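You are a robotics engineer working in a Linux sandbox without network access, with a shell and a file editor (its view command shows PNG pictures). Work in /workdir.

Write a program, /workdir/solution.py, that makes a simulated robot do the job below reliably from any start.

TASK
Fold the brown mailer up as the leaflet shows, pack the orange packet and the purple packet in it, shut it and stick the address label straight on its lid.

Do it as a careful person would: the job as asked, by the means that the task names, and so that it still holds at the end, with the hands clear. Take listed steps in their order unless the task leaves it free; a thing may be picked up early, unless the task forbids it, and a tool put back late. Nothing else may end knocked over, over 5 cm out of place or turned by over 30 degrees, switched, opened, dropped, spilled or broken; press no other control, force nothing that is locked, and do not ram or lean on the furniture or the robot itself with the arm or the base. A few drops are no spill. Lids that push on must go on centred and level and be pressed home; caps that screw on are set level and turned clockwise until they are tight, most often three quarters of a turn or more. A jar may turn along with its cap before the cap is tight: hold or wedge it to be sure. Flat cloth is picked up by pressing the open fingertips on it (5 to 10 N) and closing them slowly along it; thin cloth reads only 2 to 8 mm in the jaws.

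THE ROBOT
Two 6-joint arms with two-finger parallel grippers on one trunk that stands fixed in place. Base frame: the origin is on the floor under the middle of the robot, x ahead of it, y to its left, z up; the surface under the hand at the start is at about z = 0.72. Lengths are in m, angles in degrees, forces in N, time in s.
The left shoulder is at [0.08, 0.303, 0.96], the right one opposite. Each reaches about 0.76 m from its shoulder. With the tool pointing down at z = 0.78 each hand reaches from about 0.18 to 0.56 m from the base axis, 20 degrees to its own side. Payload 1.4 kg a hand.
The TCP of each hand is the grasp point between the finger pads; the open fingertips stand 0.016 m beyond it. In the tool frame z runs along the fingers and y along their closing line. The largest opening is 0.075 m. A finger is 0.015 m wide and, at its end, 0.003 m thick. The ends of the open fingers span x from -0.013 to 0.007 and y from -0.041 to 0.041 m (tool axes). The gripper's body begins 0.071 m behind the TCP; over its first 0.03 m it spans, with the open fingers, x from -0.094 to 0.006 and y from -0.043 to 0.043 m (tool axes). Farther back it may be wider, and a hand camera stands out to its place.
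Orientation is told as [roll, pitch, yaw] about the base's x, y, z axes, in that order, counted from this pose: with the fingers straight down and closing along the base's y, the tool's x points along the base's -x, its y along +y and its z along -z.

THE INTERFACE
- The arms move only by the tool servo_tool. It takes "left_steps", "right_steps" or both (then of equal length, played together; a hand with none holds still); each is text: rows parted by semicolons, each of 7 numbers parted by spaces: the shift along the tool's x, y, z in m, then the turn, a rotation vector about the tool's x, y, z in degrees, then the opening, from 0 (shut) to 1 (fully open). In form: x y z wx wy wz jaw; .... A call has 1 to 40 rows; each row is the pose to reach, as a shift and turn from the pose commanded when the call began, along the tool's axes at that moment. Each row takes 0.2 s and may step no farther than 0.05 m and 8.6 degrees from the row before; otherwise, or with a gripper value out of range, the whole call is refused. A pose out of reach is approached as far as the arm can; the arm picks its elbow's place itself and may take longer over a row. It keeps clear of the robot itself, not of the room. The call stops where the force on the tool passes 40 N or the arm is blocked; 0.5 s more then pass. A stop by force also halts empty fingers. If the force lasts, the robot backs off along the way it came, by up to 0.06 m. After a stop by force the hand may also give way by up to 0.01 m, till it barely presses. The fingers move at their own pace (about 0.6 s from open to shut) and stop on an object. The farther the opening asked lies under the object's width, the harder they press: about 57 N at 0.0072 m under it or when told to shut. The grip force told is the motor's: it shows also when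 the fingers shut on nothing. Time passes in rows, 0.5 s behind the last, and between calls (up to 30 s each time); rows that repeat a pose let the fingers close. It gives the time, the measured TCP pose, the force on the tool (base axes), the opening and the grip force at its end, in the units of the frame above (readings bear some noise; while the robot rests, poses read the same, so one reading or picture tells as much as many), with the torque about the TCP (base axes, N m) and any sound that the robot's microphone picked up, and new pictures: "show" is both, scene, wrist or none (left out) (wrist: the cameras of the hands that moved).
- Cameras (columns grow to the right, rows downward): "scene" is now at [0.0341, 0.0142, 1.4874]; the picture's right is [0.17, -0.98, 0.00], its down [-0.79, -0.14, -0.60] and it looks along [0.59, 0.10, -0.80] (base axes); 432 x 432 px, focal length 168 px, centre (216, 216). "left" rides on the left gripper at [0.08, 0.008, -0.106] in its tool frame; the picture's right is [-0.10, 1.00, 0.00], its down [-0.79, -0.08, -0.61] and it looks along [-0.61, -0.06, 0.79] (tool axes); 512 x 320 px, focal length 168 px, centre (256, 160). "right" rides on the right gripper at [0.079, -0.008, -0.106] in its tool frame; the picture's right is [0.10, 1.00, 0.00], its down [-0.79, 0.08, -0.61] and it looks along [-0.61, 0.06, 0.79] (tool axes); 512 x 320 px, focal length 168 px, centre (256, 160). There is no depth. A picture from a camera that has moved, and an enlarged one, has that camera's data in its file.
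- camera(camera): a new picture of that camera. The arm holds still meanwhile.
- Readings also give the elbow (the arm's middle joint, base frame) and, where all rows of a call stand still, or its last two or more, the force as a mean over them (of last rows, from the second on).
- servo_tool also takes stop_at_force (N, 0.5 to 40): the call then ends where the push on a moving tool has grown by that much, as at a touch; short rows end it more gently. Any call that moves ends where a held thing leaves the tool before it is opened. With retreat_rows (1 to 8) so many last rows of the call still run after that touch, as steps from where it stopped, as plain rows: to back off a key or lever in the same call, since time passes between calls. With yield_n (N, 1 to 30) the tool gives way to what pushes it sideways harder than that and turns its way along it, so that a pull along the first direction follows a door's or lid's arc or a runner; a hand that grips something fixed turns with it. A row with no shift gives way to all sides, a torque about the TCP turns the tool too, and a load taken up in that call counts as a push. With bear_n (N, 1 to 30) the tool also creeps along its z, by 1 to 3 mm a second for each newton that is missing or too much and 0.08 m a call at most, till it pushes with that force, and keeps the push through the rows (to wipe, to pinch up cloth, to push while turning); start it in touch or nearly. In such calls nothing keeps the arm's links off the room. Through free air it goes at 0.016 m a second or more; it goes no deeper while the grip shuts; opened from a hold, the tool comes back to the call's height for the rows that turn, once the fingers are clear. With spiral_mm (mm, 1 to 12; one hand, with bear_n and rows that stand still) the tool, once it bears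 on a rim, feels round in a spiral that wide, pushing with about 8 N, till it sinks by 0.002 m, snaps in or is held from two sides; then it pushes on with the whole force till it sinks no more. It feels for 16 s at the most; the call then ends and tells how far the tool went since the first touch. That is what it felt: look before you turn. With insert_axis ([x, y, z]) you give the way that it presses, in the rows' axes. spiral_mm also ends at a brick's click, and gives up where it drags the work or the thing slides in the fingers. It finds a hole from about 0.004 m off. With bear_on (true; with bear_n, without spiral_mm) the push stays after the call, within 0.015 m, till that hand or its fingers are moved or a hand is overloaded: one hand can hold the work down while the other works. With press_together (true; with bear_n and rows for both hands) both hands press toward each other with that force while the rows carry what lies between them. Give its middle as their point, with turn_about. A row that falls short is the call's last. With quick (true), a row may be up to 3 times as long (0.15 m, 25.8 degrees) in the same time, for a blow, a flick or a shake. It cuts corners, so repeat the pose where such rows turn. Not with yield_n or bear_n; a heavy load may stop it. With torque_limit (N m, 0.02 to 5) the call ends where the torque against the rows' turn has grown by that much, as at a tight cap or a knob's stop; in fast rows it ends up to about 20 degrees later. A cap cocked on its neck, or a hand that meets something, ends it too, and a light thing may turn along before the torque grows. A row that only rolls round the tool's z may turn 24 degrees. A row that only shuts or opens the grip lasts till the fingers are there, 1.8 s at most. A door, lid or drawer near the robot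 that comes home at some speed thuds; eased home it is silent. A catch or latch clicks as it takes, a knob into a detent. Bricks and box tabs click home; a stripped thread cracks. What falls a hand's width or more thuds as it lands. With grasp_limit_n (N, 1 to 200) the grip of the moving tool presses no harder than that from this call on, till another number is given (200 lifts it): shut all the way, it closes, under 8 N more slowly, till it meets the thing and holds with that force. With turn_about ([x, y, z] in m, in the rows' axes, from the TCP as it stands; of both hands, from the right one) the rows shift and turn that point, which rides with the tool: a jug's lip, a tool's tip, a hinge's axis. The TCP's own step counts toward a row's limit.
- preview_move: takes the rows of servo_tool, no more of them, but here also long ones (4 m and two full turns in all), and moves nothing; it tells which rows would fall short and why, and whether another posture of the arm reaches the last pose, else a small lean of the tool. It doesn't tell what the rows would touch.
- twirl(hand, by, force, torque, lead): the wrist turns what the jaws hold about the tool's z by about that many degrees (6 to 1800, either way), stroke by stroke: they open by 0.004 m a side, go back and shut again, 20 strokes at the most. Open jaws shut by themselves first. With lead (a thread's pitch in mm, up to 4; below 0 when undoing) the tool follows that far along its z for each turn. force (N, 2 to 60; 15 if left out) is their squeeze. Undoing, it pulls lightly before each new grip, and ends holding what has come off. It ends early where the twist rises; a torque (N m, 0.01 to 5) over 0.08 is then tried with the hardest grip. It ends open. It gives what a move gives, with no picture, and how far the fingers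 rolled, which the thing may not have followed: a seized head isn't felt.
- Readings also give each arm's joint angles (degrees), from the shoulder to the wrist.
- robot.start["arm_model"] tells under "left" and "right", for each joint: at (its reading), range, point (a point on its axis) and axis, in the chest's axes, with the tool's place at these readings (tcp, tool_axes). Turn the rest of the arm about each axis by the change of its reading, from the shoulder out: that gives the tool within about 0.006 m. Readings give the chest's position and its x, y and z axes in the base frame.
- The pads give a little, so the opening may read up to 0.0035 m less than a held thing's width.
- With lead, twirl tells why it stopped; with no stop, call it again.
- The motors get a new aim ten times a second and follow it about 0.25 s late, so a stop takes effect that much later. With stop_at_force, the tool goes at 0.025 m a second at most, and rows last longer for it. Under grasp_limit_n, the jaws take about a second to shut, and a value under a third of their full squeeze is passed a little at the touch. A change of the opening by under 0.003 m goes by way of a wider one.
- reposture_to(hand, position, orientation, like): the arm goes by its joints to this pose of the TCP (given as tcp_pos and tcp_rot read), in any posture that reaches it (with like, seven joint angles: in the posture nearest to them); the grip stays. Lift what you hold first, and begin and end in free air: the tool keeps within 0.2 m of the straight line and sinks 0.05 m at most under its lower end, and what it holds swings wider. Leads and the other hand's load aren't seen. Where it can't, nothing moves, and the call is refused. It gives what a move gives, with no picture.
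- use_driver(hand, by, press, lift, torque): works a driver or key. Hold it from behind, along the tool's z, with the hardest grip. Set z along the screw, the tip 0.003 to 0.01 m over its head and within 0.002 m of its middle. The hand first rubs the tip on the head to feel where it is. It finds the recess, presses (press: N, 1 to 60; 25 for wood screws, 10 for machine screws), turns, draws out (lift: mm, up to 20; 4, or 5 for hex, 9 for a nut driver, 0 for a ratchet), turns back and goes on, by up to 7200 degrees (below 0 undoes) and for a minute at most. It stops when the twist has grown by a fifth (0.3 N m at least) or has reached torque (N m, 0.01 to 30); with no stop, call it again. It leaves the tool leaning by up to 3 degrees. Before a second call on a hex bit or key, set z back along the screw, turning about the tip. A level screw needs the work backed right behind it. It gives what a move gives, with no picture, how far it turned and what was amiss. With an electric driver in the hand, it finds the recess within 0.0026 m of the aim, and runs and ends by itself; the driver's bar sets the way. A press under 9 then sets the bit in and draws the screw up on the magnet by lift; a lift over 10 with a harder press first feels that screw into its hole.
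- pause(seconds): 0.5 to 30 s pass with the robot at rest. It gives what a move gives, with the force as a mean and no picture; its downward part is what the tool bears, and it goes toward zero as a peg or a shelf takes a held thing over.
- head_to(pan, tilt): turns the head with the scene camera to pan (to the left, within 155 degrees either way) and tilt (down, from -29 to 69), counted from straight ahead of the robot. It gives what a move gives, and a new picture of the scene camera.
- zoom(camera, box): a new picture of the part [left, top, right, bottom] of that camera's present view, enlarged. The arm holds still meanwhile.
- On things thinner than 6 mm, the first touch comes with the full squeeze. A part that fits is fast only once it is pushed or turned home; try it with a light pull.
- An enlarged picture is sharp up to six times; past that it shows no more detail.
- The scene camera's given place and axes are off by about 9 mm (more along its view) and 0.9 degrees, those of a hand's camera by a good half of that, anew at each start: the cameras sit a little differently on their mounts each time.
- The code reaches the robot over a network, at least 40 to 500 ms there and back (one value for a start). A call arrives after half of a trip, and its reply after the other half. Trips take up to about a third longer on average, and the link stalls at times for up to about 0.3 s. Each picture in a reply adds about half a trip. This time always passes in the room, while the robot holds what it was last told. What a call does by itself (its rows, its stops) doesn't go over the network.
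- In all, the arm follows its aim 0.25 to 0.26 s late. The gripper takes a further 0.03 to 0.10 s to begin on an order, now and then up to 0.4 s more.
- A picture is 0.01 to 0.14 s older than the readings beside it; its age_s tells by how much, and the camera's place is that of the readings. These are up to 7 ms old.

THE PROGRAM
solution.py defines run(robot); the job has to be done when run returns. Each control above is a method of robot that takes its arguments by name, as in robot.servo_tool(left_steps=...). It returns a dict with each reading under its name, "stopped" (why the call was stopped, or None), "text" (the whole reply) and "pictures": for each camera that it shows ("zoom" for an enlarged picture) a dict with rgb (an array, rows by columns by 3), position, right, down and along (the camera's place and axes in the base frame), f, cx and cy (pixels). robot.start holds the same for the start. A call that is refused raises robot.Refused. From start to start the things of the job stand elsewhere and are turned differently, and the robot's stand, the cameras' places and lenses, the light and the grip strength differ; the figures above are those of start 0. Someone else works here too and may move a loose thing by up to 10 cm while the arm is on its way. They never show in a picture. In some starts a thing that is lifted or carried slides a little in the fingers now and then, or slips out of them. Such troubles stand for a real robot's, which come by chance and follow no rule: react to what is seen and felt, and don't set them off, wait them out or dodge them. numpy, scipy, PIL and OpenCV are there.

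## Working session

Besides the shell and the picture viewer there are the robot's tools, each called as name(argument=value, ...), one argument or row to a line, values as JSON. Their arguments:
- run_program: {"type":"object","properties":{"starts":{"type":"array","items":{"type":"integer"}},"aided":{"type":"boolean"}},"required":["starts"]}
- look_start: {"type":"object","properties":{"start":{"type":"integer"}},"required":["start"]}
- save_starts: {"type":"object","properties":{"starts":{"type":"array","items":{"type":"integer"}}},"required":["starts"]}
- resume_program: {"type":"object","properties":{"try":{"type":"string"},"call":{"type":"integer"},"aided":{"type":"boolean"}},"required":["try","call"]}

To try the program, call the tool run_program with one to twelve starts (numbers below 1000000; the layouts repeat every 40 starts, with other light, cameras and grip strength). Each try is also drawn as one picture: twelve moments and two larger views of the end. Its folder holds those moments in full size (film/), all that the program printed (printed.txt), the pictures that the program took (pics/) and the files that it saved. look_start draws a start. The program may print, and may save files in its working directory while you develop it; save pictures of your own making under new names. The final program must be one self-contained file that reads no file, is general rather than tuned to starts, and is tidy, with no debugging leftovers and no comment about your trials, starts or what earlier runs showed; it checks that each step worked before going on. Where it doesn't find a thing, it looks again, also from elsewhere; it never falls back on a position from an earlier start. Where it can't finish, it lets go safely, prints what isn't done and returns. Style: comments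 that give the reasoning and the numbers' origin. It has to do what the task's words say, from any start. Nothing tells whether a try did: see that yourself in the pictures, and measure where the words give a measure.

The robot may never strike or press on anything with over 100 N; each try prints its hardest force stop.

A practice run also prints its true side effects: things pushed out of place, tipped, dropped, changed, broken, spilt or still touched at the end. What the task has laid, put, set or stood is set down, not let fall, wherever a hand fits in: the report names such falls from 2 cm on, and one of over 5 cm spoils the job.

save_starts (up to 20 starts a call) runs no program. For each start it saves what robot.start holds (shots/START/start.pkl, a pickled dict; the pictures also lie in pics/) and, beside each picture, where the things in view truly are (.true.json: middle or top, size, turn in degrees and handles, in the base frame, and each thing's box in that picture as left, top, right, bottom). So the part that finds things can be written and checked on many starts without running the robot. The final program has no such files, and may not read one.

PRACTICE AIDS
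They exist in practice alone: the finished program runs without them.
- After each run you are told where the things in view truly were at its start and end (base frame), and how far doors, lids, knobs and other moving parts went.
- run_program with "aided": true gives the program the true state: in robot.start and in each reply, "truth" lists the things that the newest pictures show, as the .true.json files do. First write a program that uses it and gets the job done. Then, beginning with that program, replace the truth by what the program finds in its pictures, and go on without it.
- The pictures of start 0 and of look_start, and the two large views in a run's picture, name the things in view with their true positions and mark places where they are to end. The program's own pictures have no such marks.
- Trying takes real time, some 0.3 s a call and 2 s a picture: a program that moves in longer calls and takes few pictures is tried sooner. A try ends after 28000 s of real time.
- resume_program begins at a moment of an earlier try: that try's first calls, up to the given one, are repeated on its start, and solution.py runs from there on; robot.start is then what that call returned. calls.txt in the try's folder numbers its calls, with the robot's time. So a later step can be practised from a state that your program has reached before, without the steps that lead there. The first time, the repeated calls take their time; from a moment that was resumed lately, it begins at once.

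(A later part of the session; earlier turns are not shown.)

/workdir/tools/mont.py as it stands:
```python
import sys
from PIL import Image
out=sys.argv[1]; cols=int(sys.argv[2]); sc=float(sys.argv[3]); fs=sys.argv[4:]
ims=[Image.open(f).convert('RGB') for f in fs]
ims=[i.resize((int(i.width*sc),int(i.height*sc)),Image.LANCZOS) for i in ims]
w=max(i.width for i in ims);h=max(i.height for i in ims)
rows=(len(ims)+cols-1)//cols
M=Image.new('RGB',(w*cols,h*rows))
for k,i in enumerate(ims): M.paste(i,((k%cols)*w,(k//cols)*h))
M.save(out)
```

View /tmp/m.png

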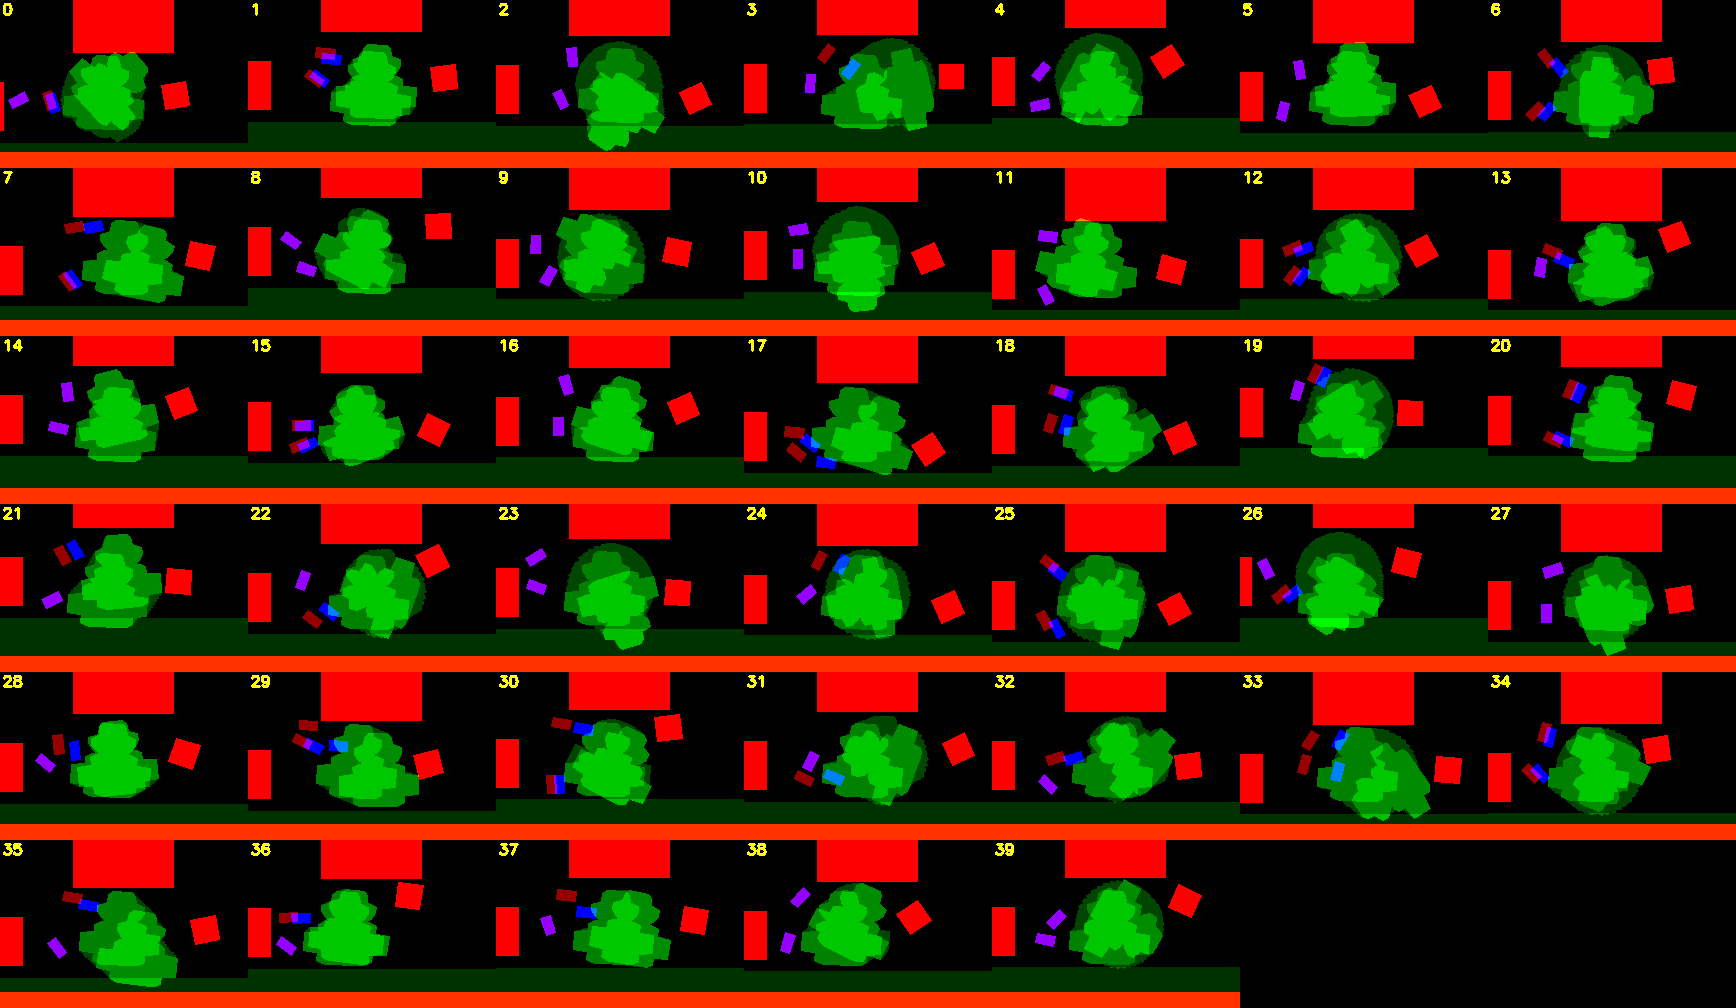

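```bash
cd /workdir; wc -l src/*.py dev/*.py; cat mk.sh last.sh; cat dev/harness.py
```

```text
   117 src/10_geometry.py
    70 src/20_kinematics.py
   151 src/30_vision.py
    62 src/40_blank.py
   204 src/45_panels.py
   172 src/50_rig.py
    75 src/60_calibrate.py
    95 src/65_things.py
   114 src/70_bench.py
   147 src/71_placing.py
   159 src/72_walls.py
    46 src/74_ears.py
   137 src/76_sides.py
    31 src/78_flaps.py
    72 src/80_packets.py
    80 src/85_lid.py
    88 src/88_label.py
    45 src/90_job.py
    27 dev/base0.py
    21 dev/cardmodel.py
    68 dev/design.py
    26 dev/drag_test.py
    46 dev/dry.py
     8 dev/e1.py
     8 dev/e2.py
    15 dev/e3.py
    55 dev/fit0.py
    27 dev/handmodel.py
    99 dev/harness.py
     5 dev/layouts.py
     3 dev/lib.py
    12 dev/reach.py
    11 dev/swept.py
    14 dev/vlib.py
  2310 total
#!/bin/bash
# dev build: src + harness + experiment
cd /workdir; cat src/*.py dev/harness.py "$@" > solution.py; python3 -c "exec(open('solution.py').read())"
python3 dev/dry.py
#!/bin/bash
# show the newest try's log and build /tmp/m.png from its snaps
cd /workdir; D=$(ls -d runs/*/ | tail -1); echo $D; date +%T; sed 's/  */ /g; s/\[ /[/g' $D/log.txt; python3 -c "from PIL import Image;Image.new('RGB',(8,8)).save('/tmp/m.png')"; ls $D/s*.jpg >/dev/null 2>&1 && python3 tools/mont.py /tmp/m.png ${1:-4} ${2:-0.8} $D/s*.jpg
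# development only: logging, state saving and restoring
import pickle,time,os,traceback
np.set_printoptions(precision=1,suppress=True,linewidth=200)
def log(*a):
    with open('log.txt','a') as f: print(*[round(float(x),2) if isinstance(x,(float,np.floating)) else x for x in a],file=f)
SHORT={'front wall':'F','back wall':'B','lid':'Lid','tuck flap':'Tk'}
for _s in('left','right'):
    for _n,_k in(('front ear','fe'),('back ear','be'),('outer wall','o'),('wall top','t'),('inner wall','i'),('lid wing','w')): SHORT[_s+' '+_n]=_s[0].upper()+_k
class Spy:
    def __init__(s,robot,n=0): s.r=robot;s.start=robot.start;s.Refused=robot.Refused;s.n=n;s.T={};s.eat(robot.start)
    def eat(s,r):
        s.now={t['name']:t for t in r.get('truth') or []};s.T.update(s.now)
    def __getattr__(s,k):
        def f(**kw):
            r=getattr(s.r,k)(**kw);s.n+=1;s.eat(r)
            if k=='servo_tool':
                for l in r['text'].split('\n'):
                    if not l.startswith(('left_','right_','time_s','chest','head pan')) and 'joints allow' not in l and 'stops so far' not in l: log('   !',s.n,l.replace(', approached as far as the arm can','')[:200]);s.bad=s.__dict__.get('bad',0)+('out of reach' in l)+1*('passed its limit' in l);assert s.bad<3
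            return r
        return f
def truth_box(rig):
    m=rig.robot.T['brown mailer'];return on_table(m['centre'][0]*1000,m['centre'][1]*1000,m['yaw'])
def angles(rig): return {SHORT[n[13:]]:t['now'] for n,t in rig.robot.now.items() if n[13:] in SHORT}
def say(rig,tag,box=None,*hands):
    m=rig.robot.T.get('brown mailer');s=f"#{rig.robot.n} t{rig.reply['time_s']:.0f} {tag}"
    if m: s+=f" M{[round(v*1000) for v in m['centre']]} y{m['yaw']:.0f} t{m['tilt']} "+' '.join(f'{k}={v:.0f}' for k,v in sorted(angles(rig).items()) if abs(v)>.5)
    for h in hands:
        B=(box or Pose()).inverse();s+=f" |{h[0]} {B@rig.tip(h).p} e{B.R@(rig.tip(h).p-rig.aim(h).p)} F{(B.R@rig.reply[h+'_wrist_force']).round().astype(int)} w{rig.width(h):.1f}"
    log(s)
NS=[0]
def keep(p,tag):
    NS[0]+=1;im=np.ascontiguousarray((p.rgb if hasattr(p,'rgb') else p)[...,::-1].astype('u1'));cv2.putText(im,tag,(4,16),0,.55,(0,255,255),2);cv2.imwrite(f's{NS[0]:02d}.jpg',im)
def snap(rig,tag,box,cam='scene',r=170):
    p=rig.head_picture(box@(0,20,30),r) if cam=='scene' else rig.hand_picture(cam);keep(p,tag)
    pickle.dump((tag,cam,p.rgb.astype('u1'),p.pose.p,p.pose.R,p.f,p.centre,rig.robot.now,box.p,box.R),open(f's{NS[0]:02d}.pkl','wb'));return p
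def _enc(o):
    if isinstance(o,(Pose,Arm,Picture)): return ('@',type(o).__name__,{k:_enc(v) for k,v in o.__dict__.items() if k not in('rgb','smooth','redness')})
    if isinstance(o,dict): return {k:_enc(v) for k,v in o.items()}
    return o
def _dec(o):
    if isinstance(o,tuple) and len(o)==3 and isinstance(o[0],str) and o[0]=='@':
        x=object.__new__(globals()[o[1]]);x.__dict__=_dec(o[2]);return x
    if isinstance(o,dict): return {k:_dec(v) for k,v in o.items()}
    return o
def save(rig,name,**extra):
    pickle.dump((rig.robot.n,_enc({k:v for k,v in rig.__dict__.items() if k not in('robot',)}),_enc(extra)),open(f'state_{name}.pkl','wb'));log('SAVED',name,'call',rig.robot.n)
def load(robot,run,name):
    n,d,e=pickle.load(open(f'/workdir/runs/{run}/state_{name}.pkl','rb'));rig=object.__new__(Rig);rig.__dict__=_dec(d);rig.robot=Spy(robot,n);rig.clicks=0
    return rig,_dec(e)
_send=Rig.send
def _send2(s,rows,o):
    for h,p in rows.items():
        r=[joint_room(h,x[0]) for x in p]
        if min(r)<1.01: log('   ! limit',h,sum(x<1.01 for x in r),'of',len(r))
    return _send(s,rows,o)
Rig.send=_send2
def run(robot):
    try: main(robot)
    except Exception as e: log('EXC',repr(e),[(f.name,f.line[:60]) for f in traceback.extract_tb(e.__traceback__)[1:5]])
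def dbg(bench,tag,*hands,cam=None,r=190):
    rig=bench.rig
    if cam:
        for c in cam.split(): rig.hand_picture(hands[0]) if c=='truth' and not DRY else snap(rig,tag,bench.box,c,r)
    s=f"#{rig.robot.n} t{rig.reply['time_s']:.0f} {tag}";m=rig.robot.now.get('brown mailer')
    if m:
        d=bench.box.inverse()@truth_box(rig);d=rig.__dict__.setdefault('d0',d).inverse()@d;s+=f" d[{d.p[0]:.0f} {d.p[1]:.0f} {d.yaw:.0f}]"+(f" tilt{m['tilt']}" if m['tilt'] else '')
    A=angles(rig);s+=' '+' '.join(f'{k}={v:.0f}' for k,v in sorted(A.items()) if abs(v-LASTA.get(k,0))>1);LASTA.update({k:v for k,v in A.items() if abs(v-LASTA.get(k,0))>1})
    I=lambda v:str(np.rint(v).astype(int))
    for h in hands:
        f=np.array((-SIDE[h],1,1));R=bench.box.R.T
        s+=f" |{h[0]} {bench.tip(h).p} e{I(f*(R@(rig.tip(h).p-rig.aim(h).p)))} F{I(f*(R@rig.reply[h+'_wrist_force']))}"+(f" w{rig.width(h):.1f}" if rig.width(h)>.5 else '')
    log(s)
LASTA={}
DRY=False
def relocate(bench):
    rig=bench.rig;rig.head_picture(bench.box.p,200);bench.box=truth_box(rig)@rig.d0.inverse()
VERB=True
def closeup(bench,cam,point,r,tag=''):
    rig=bench.rig
    if DRY: return
    P=rig.tip(cam)@rig.arms[cam].mount;q=P.inverse()@(bench.box@point);f=rig.__dict__.setdefault('ff',{}).get(cam) or rig.ff.setdefault(cam,rig.hand_picture(cam).f)
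    c=q[:2]/q[2]*f+(256,160);h=f*r/q[2]*np.array((1.6,1))
    p=Picture(rig.robot.zoom(camera=cam,box=[int(v) for v in np.r_[np.maximum(c-h,0),np.minimum(c+h,(511,319))]])['pictures']['zoom']);p.pose=P;keep(p,tag);return p
AVOID={}
def avoid(bench,A,*skip): AVOID.update(bench=bench,A=A,skip=skip+('floor',))
def truth_pose(rig,name):
    if DRY: return {'orange packet':on_table(505,259,54),'purple packet':on_table(520,215,60),'address label':on_table(459,-368,-84)}[name]
    t=rig.robot.T.get(name)
    for c in ([np.array(t['centre'])*1000] if t else [])+[np.array((500,250,720)),np.array((450,-350,760))]:
        rig.head_picture(c,160)
        if name in rig.robot.now: break
    t=rig.robot.now[name];return on_table(t['centre'][0]*1000,t['centre'][1]*1000,t['yaw'])
def ldbg(b,tag,hand,cam=None):
    if DRY: return
    rig=b.rig;cam=cam or hand;T=b.box.inverse()@rig.tip(hand)
    closeup(b,cam,T@(0,0,15),50,tag) if cam!='scene' else keep(rig.head_picture(b.box@(0,0,58),100),tag)
    t=rig.robot.now.get('address label');s=''
    if t: s=f"L{b.box.inverse()@(np.array(t['centre'])*1000)} y{wrap(t['yaw']-b.box.yaw):.0f} t{t['tilt']} z{t['foot_top_z']}"
    log(f"#{rig.robot.n} {tag} {s} |{T.p} e{(b.box.R.T@(rig.tip(hand).p-rig.aim(hand).p)).round()} w{rig.width(hand):.1f}")
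```

```bash
cd /workdir; cat src/10_geometry.py src/50_rig.py src/70_bench.py
```

```text
import re
from functools import cached_property
from itertools import permutations, product

import cv2
import numpy as np
from scipy.ndimage import gaussian_filter, map_coordinates
from scipy.optimize import least_squares
from scipy.spatial.transform import Rotation

MM = 0.001
TABLE_Z = 720.0                     # from the task's text
WORK_MIDDLE, WORK_REACH = np.array([(470, 0), (310, 590)])      # the part of the table that is searched
HANDS = ("left", "right")
X, Y, Z = np.eye(3)


class Failed(Exception):
    """A step could not be done, even after looking and trying again."""


def attempts(count, complaint):
    """For loops that are left once their step has worked: running out of tries is a failure."""
    yield from range(count)
    raise Failed(complaint)


# ---------------------------------------------------------------- geometry

def sin(degrees):
    return np.sin(np.radians(degrees))


def cos(degrees):
    return np.cos(np.radians(degrees))


def atan2(y, x):
    return np.degrees(np.arctan2(y, x))


def wrap(degrees, period=360):
    return (degrees + period / 2) % period - period / 2


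def unit(v):
    v = np.asarray(v, float)
    return v / np.linalg.norm(v, axis=-1, keepdims=True)


def blend(at, table):
    """Linear interpolation between the rows of a table {where: row}."""
    return np.array([np.interp(at, list(table), column) for column in zip(*table.values())])


def rx(a):
    c, s = cos(a), sin(a)
    return np.array([[1, 0, 0], [0, c, -s], [0, s, c]])


def ry(a):
    c, s = cos(a), sin(a)
    return np.array([[c, 0, s], [0, 1, 0], [-s, 0, c]])


def rz(a):
    c, s = cos(a), sin(a)
    return np.array([[c, -s, 0], [s, c, 0], [0, 0, 1]])


def turn(vector):
    """Rotation matrix of a rotation vector in degrees."""
    return cv2.Rodrigues(np.radians(np.asarray(vector, float)))[0]


def turn_vector(matrix):
    return Rotation.from_matrix(matrix).as_rotvec(degrees=True)


class Pose:
    """A frame: its origin p, in mm like all lengths here, and its axes as the columns of R."""

    def __init__(self, p=(0, 0, 0), R=np.eye(3)):
        self.p, self.R = np.array(p, float), np.array(R, float)

    def __matmul__(self, other):
        if isinstance(other, Pose):
            return Pose(self.p + self.R @ other.p, self.R @ other.R)
        return np.asarray(other, float) @ self.R.T + self.p

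    def inverse(self):
        return Pose(-self.R.T @ self.p, self.R.T)

    def shifted(self, by):
        return Pose(self.p + by, self.R)

    def toward(self, other, share):
        return Pose(self.p + share * (other.p - self.p),
                    self.R @ turn(share * turn_vector(self.R.T @ other.R)))

    @property
    def yaw(self):
        return atan2(self.R[1, 0], self.R[0, 0])


def on_table(x, y, yaw):
    return Pose((x, y, TABLE_Z), rz(yaw))


def rectangle(left, right, near, far):
    return np.array([(left, near), (right, near), (right, far), (left, far)], float)


def both_halves(half):
    return np.array(half + [(-x, y) for x, y in half[::-1]], float)


# ----------------------------------------------------------------- the rig

FULL_OPENING = 75.0


def hand_at(p, heading, lean=0.0, toward=0.0):
    """Fingertips at p, pointing down, with the gripper's body on the `heading` side of them and
    its camera opposite; then the whole hand leant by `lean` to the side `toward`."""
    return Pose(p, turn(lean * np.array([-sin(toward), cos(toward), 0])) @ rz(heading) @ FINGERS_DOWN)


def steps_between(starts, goals, shift, angle):
    """Even steps from one (pose, opening) of each hand to the next, none over `shift` and `angle`."""
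    count = 1
    for hand, (start, was) in starts.items():
        goal, opening = goals[hand]
        # The fingers need three rows for their whole way.
        count = max(count, np.linalg.norm(goal.p - start.p) / shift, abs(opening - was) / 25.01,
                    np.linalg.norm(turn_vector(start.R.T @ goal.R)) / angle)
    return [{hand: (start.toward(goals[hand][0], share), was + share * (goals[hand][1] - was))
             for hand, (start, was) in starts.items()} for share in np.linspace(0, 1, int(np.ceil(count)) + 1)[1:]]


class Arm:
    """One arm's commanded pose, and what tells its true pose from the one that it reads."""

    def __init__(self, hand):
        self.hand = hand
        self.offsets = np.zeros(6)      # true joint angles less those read
        self.mount = None               # the camera's true pose in the tips' frame
        self.command = None
        self.opening = FULL_OPENING

    def true(self, read):
        return forward(self.hand, inverse(self.hand, read) + self.offsets)

    def as_read(self, true):
        """The pose to ask for. Where a joint would pass its limit, the hand leans to keep the tips in place."""
        def miss(joints):
            pose = forward(self.hand, joints + self.offsets)
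            return np.r_[pose.p - true.p, 0.2 * turn_vector(true.R.T @ pose.R)]

        q, limits = inverse(self.hand, true) - self.offsets, (JOINT_LOW + 1, JOINT_HIGH - 1)
        if (q != np.clip(q, *limits)).any():
            q = least_squares(miss, np.clip(q, *limits), bounds=limits, method="dogbox", max_nfev=15).x
        return forward(self.hand, q)


class Rig:
    """Both arms and the cameras, addressed in true poses of the base frame."""

    def __init__(self, robot):
        self.robot = robot
        self.reply = robot.start
        self.clicks = 0                 # how many the microphone has picked up
        self.head = None                # the scene camera's calibrated pose
        self.arms = {hand: Arm(hand) for hand in HANDS}
        for hand, arm in self.arms.items():
            arm.command = self.read(hand)
            arm.mount = arm.command.inverse() @ Picture(robot.start["pictures"][hand]).pose

    def read(self, hand):
        roll, pitch, yaw = self.reply[hand + "_tcp_rot"]
        R = rz(yaw) @ ry(pitch) @ rx(roll) @ FINGERS_DOWN
        return Pose(np.array(self.reply[hand + "_tcp_pos"]) / MM, R) @ TCP_TO_TIP

    def tip(self, hand):
        return self.arms[hand].true(self.read(hand))

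    def aim(self, hand):
        return self.arms[hand].true(self.arms[hand].command)

    def width(self, hand):
        return self.reply[hand + "_grip_width"] / MM

    def move(self, step=25.0, rest=0, left=None, right=None, **options):
        """Go through each hand's waypoints, the n-th of both together, at most `step` mm a row.

        A waypoint is a pose or (pose, opening). Returns why the robot stopped short, or None.
        """
        paths = {hand: path if isinstance(path, list) else [path]
                 for hand, path in zip(HANDS, (left, right)) if path is not None}
        here, rows = {hand: (self.aim(hand), self.arms[hand].opening) for hand in paths}, []
        for index in range(max(map(len, paths.values()))):
            there = {hand: path[min(index, len(path) - 1)] for hand, path in paths.items()}
            there = {hand: goal if isinstance(goal, tuple) else (goal, here[hand][1]) for hand, goal in there.items()}
            rows += [{hand: (self.arms[hand].as_read(pose), opening) for hand, (pose, opening) in row.items()}
                     for row in steps_between(here, there, step, min(7.5, step))]
            here = there
        return self.play(rows + rows[-1:] * rest, options)

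    def settle(self, hand, pose, opening, within=1.5):
        """Friction stops the joints short. Aim beyond `pose` by what is missing until the tips are there."""
        aim = pose
        for _ in range(4):
            self.move(8, **{hand: (aim, opening)})
            lag = pose.p - self.tip(hand).p
            if np.linalg.norm(lag) < within:
                break
            aim = aim.shifted(0.8 * lag)

    def play(self, rows, options):
        overloads = 0
        still = {hand: (arm.command, arm.opening) for hand, arm in self.arms.items()}
        while rows:
            # The robot refuses rows of over 50 mm or 8.6 degrees, and calls of over 40 rows.
            before = [{hand: (self.arms[hand].command, self.arms[hand].opening) for hand in rows[0]}] + rows
            rows = [part for start, goal in zip(before, rows) for part in steps_between(start, goal, 46, 8.4)]
            stopped = self.send({hand: [row[hand] for row in rows[:40]] for hand in rows[0]}, options)
            if not stopped:
                rows = rows[40:]
                continue
            # Card that gives way between the fingers looks to the robot like a lost load, and
            # card that snaps makes the force peak for a moment. Neither is a reason to give up.
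            overloads += "left the tool" not in stopped
            if "stop_at_force" in options or overloads > 1:
                return stopped
            # A stop slackens the other hand too, which may have been holding the mailer down.
            done = int(re.search(r"stopped in row (\d+)", self.reply["text"])[1]) - 1
            rows = [still | row for row in rows[done:]]
        return None

    def send(self, rows, options):
        steps = {}
        for hand, path in rows.items():
            arm = self.arms[hand]
            back, lines = arm.command.inverse(), []
            for arm.command, arm.opening in path:
                shift = back @ arm.command @ TCP_TO_TIP.inverse()
                row = [*(shift.p + TCP_TO_TIP.p) * MM, *turn_vector(shift.R), arm.opening / FULL_OPENING]
                lines.append(" ".join(f"{value:.5f}" for value in row))
            steps[hand + "_steps"] = "; ".join(lines)
        self.reply = self.robot.servo_tool(**steps, **options)
        self.clicks += self.reply["text"].count("click")
        for hand in HANDS:
            # Rows count from the robot's own command, which stays where a cut-short move ended.
            if self.reply["stopped"] or f"{hand} hand out of reach" in self.reply["text"]:
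                self.arms[hand].command = self.read(hand)
        return self.reply["stopped"]

    def hand_picture(self, hand):
        picture = Picture(self.robot.camera(camera=hand)["pictures"][hand])
        picture.pose = self.tip(hand) @ self.arms[hand].mount
        return picture

    def aim_head(self, pan):
        self.overview = Picture(self.robot.head_to(pan=pan, tilt=60)["pictures"]["scene"])
        self.head = self.overview.pose

    def head_picture(self, points, margin):
        """An enlarged scene picture of these points and of `margin` mm around them."""
        points = np.reshape(points, (-1, 3))
        pixels = self.overview.project(points, self.head)
        middle = (pixels.min(0) + pixels.max(0)) / 2
        half = np.ptp(pixels, axis=0).max() / 2 + self.overview.f * margin / np.linalg.norm(points[0] - self.head.p)
        box = np.clip(np.r_[middle - half, middle + half], 0, len(self.overview.rgb) - 1)
        picture = Picture(self.robot.zoom(camera="scene", box=[int(v) for v in box])["pictures"]["zoom"])
        picture.pose = self.head
        return picture

    def table_picture(self):
        corners = WORK_MIDDLE + rectangle(-1, 1, -1, 1) * WORK_REACH
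        return self.head_picture(np.insert(corners, 2, TABLE_Z, 1), 0)

    def wait(self, seconds):
        self.reply = self.robot.pause(seconds=seconds)

    def park(self, *hands):
        """Out of the scene camera's view of the work, high over everything on the table."""
        self.move(40, **{hand: hand_at((240, 420 * SIDE[hand], 950), 10 * SIDE[hand]) for hand in hands})


# --------------------------------------------------------------- the bench

def stance(heading, out=0.0, back=0.0):
    """A hand's axes over the mailer: see hand_at; it leans `out` toward +x and `back` toward +y."""
    return hand_at((0, 0, 0), heading, np.hypot(out, back), atan2(back, out)).R


def placed(point, axes, spot=(0, 0, 0)):
    """The hand pose with these axes that brings `spot`, in the tips' frame, to `point`."""
    return Pose(point - axes @ spot, axes)


def flank(side, depth):
    """A spot on the outer face of a shut finger, which is 3.3 mm thick and tapers by 1 in 5."""
    return np.array([0, side * (3.3 + 0.2 * depth), -depth])


def front_edge(depth):
    return np.array([6.0, 0, -depth])


# How far, in degrees, a crease may be from where it is believed to be: lying flat or locked,
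# lifted with its parent but never bent, bent earlier, and just worked on.
FIRM, FRESH, LOOSE, UNKNOWN = 0.3, 3, 5, 30
ASIDE = Pose((170, -35, 120), stance(135, 30, -12))     # where a hand waits, out of the camera's way


class Bench:
    """The mailer as last seen, and moves in its frame. These are written for the right hand and
    the right side of the mailer, and mirrored for the left."""

    def __init__(self, rig):
        self.rig = rig
        self.box = self.home = self.table = self.packets = None
        self.angles = dict.fromkeys(FOLDS, 0.0)
        self.beliefs = dict.fromkeys(FOLDS, (0.0, FIRM))
        self.ways_out = {}

    def side(self, hand):
        """The angles of the middle panels and of those on this hand's side, by kind."""
        return {kind: self.angles[panel_name(kind, hand)] for kind in CREASES}

    def look(self, hand="right", bent=None):
        """Measure the mailer's place and angles; `bent` tells where the last step should have left creases."""
        bent = {panel_name(kind, hand): angle for kind, angle in (bent or {}).items()}
        lifted = set(bent)
        for name in FOLDS:
            if PARENT[name] in lifted and self.beliefs[name] == (0.0, FIRM):
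                lifted.add(name)
                self.beliefs[name] = 0.0, FRESH
        self.beliefs |= {name: (angle, UNKNOWN) for name, angle in bent.items()}
        place = [*self.box.p[:2], self.box.yaw]
        expected, spread = np.array([(value, 10) for value in place] + list(self.beliefs.values())).T
        likely, before = (np.array(place + list(angles.values())) for angles in (self.angles | bent, self.angles))
        picture = self.rig.head_picture(np.vstack([Shape(likely).rim(), Shape(before).rim()]), 40)
        fit = Fit(picture, self.table.card_on_mat(picture), expected, spread)
        shape = Shape(fit.solve(likely, before))
        self.box, self.angles = shape.box, shape.angles
        self.beliefs |= {name: (shape.angles[name], LOOSE) for name in FOLDS if self.beliefs[name][1] > FRESH}
        return self.side(hand)

    @staticmethod
    def mirrored(hand, pose):
        flip = -SIDE[hand]
        return Pose(pose.p * (flip, 1, 1), np.diag([flip, 1, 1]) @ pose.R @ np.diag([1, flip, 1]))

    def tip(self, hand):
        return self.mirrored(hand, self.box.inverse() @ self.rig.tip(hand))

    def waypoint(self, hand, pose, opening=0.0, force=(0, 0, 0)):
        force = self.box.R @ (np.array(force) * (-SIDE[hand], 1, 1))
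        return pushing(hand, self.box @ self.mirrored(hand, pose), force), opening

    def go(self, paths, step=25.0, **options):
        """`paths` gives each hand's waypoints: a pose (fingers shut), or (pose, opening[, force])."""
        return self.rig.move(step, **options, **{
            hand: [self.waypoint(hand, *(point if isinstance(point, tuple) else (point,))) for point in path]
            for hand, path in paths.items()})

    def hold_down(self, hand, pose, opening=0.0, way=None):
        """Pin the mailer to the table. The tips bear first, so that leaning on does not drag it."""
        way = [(point, opening) for point in (ASIDE, *(way or [pose.shifted(85 * Z)]), pose.shifted(9 * Z))]
        self.go({hand: way})
        self.go({hand: [(pose.shifted(-2 * Z), opening, (0, 0, -f)) for f in (0, 17)]}, 5)
        self.ways_out[hand] = way[-2::-1]

    def let_go(self, hand):
        if hand in self.ways_out:
            self.go({hand: [(self.tip(hand).shifted(3 * Z), self.rig.arms[hand].opening), *self.ways_out.pop(hand)]})

    def feel_edge(self, hand, pose, force, opening=0.0):
        """Feel for the table, then along it for the edge expected at `pose`; returns how far off they are."""
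        way = unit(force)
        self.go({hand: [(pose.shifted(z * Z - 7 * way), opening) for z in (6, -8)]}, 5)
        level = (self.tip(hand).p - pose.p) * Z
        self.go({hand: [(pose.shifted(level - 7 * way), opening), (pose.shifted(level + 3 * way), opening, force),
                        (pose.shifted(level + 3 * way), opening, force - 7 * Z)]}, 6)
        return level + way * ((self.tip(hand).p - pose.p) @ way)

    def follow(self, hand, path, most=5.0):
        """Go through (pose, opening, force) waypoints one by one. Where the tips lag, because the
        card resists more than `force`, lean on harder, by up to `most` N."""
        axes, extra = self.box.R * (-SIDE[hand], 1, 1), np.zeros(3)
        for pose, opening, force in path:
            for _ in range(3):
                self.go({hand: [(pose, opening, force + extra)]}, 10)
                lag = pose.p - self.tip(hand).p
                # The added 1 mm per N keeps the stiff direction, along the hand, from taking all the force.
                extra += np.linalg.solve(axes.T @ give(hand, self.rig.tip(hand)) @ axes + np.eye(3), lag)
                extra *= min(1, most / (np.linalg.norm(extra) + 1e-9))
                if np.linalg.norm(lag) < 4:
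                    break
```

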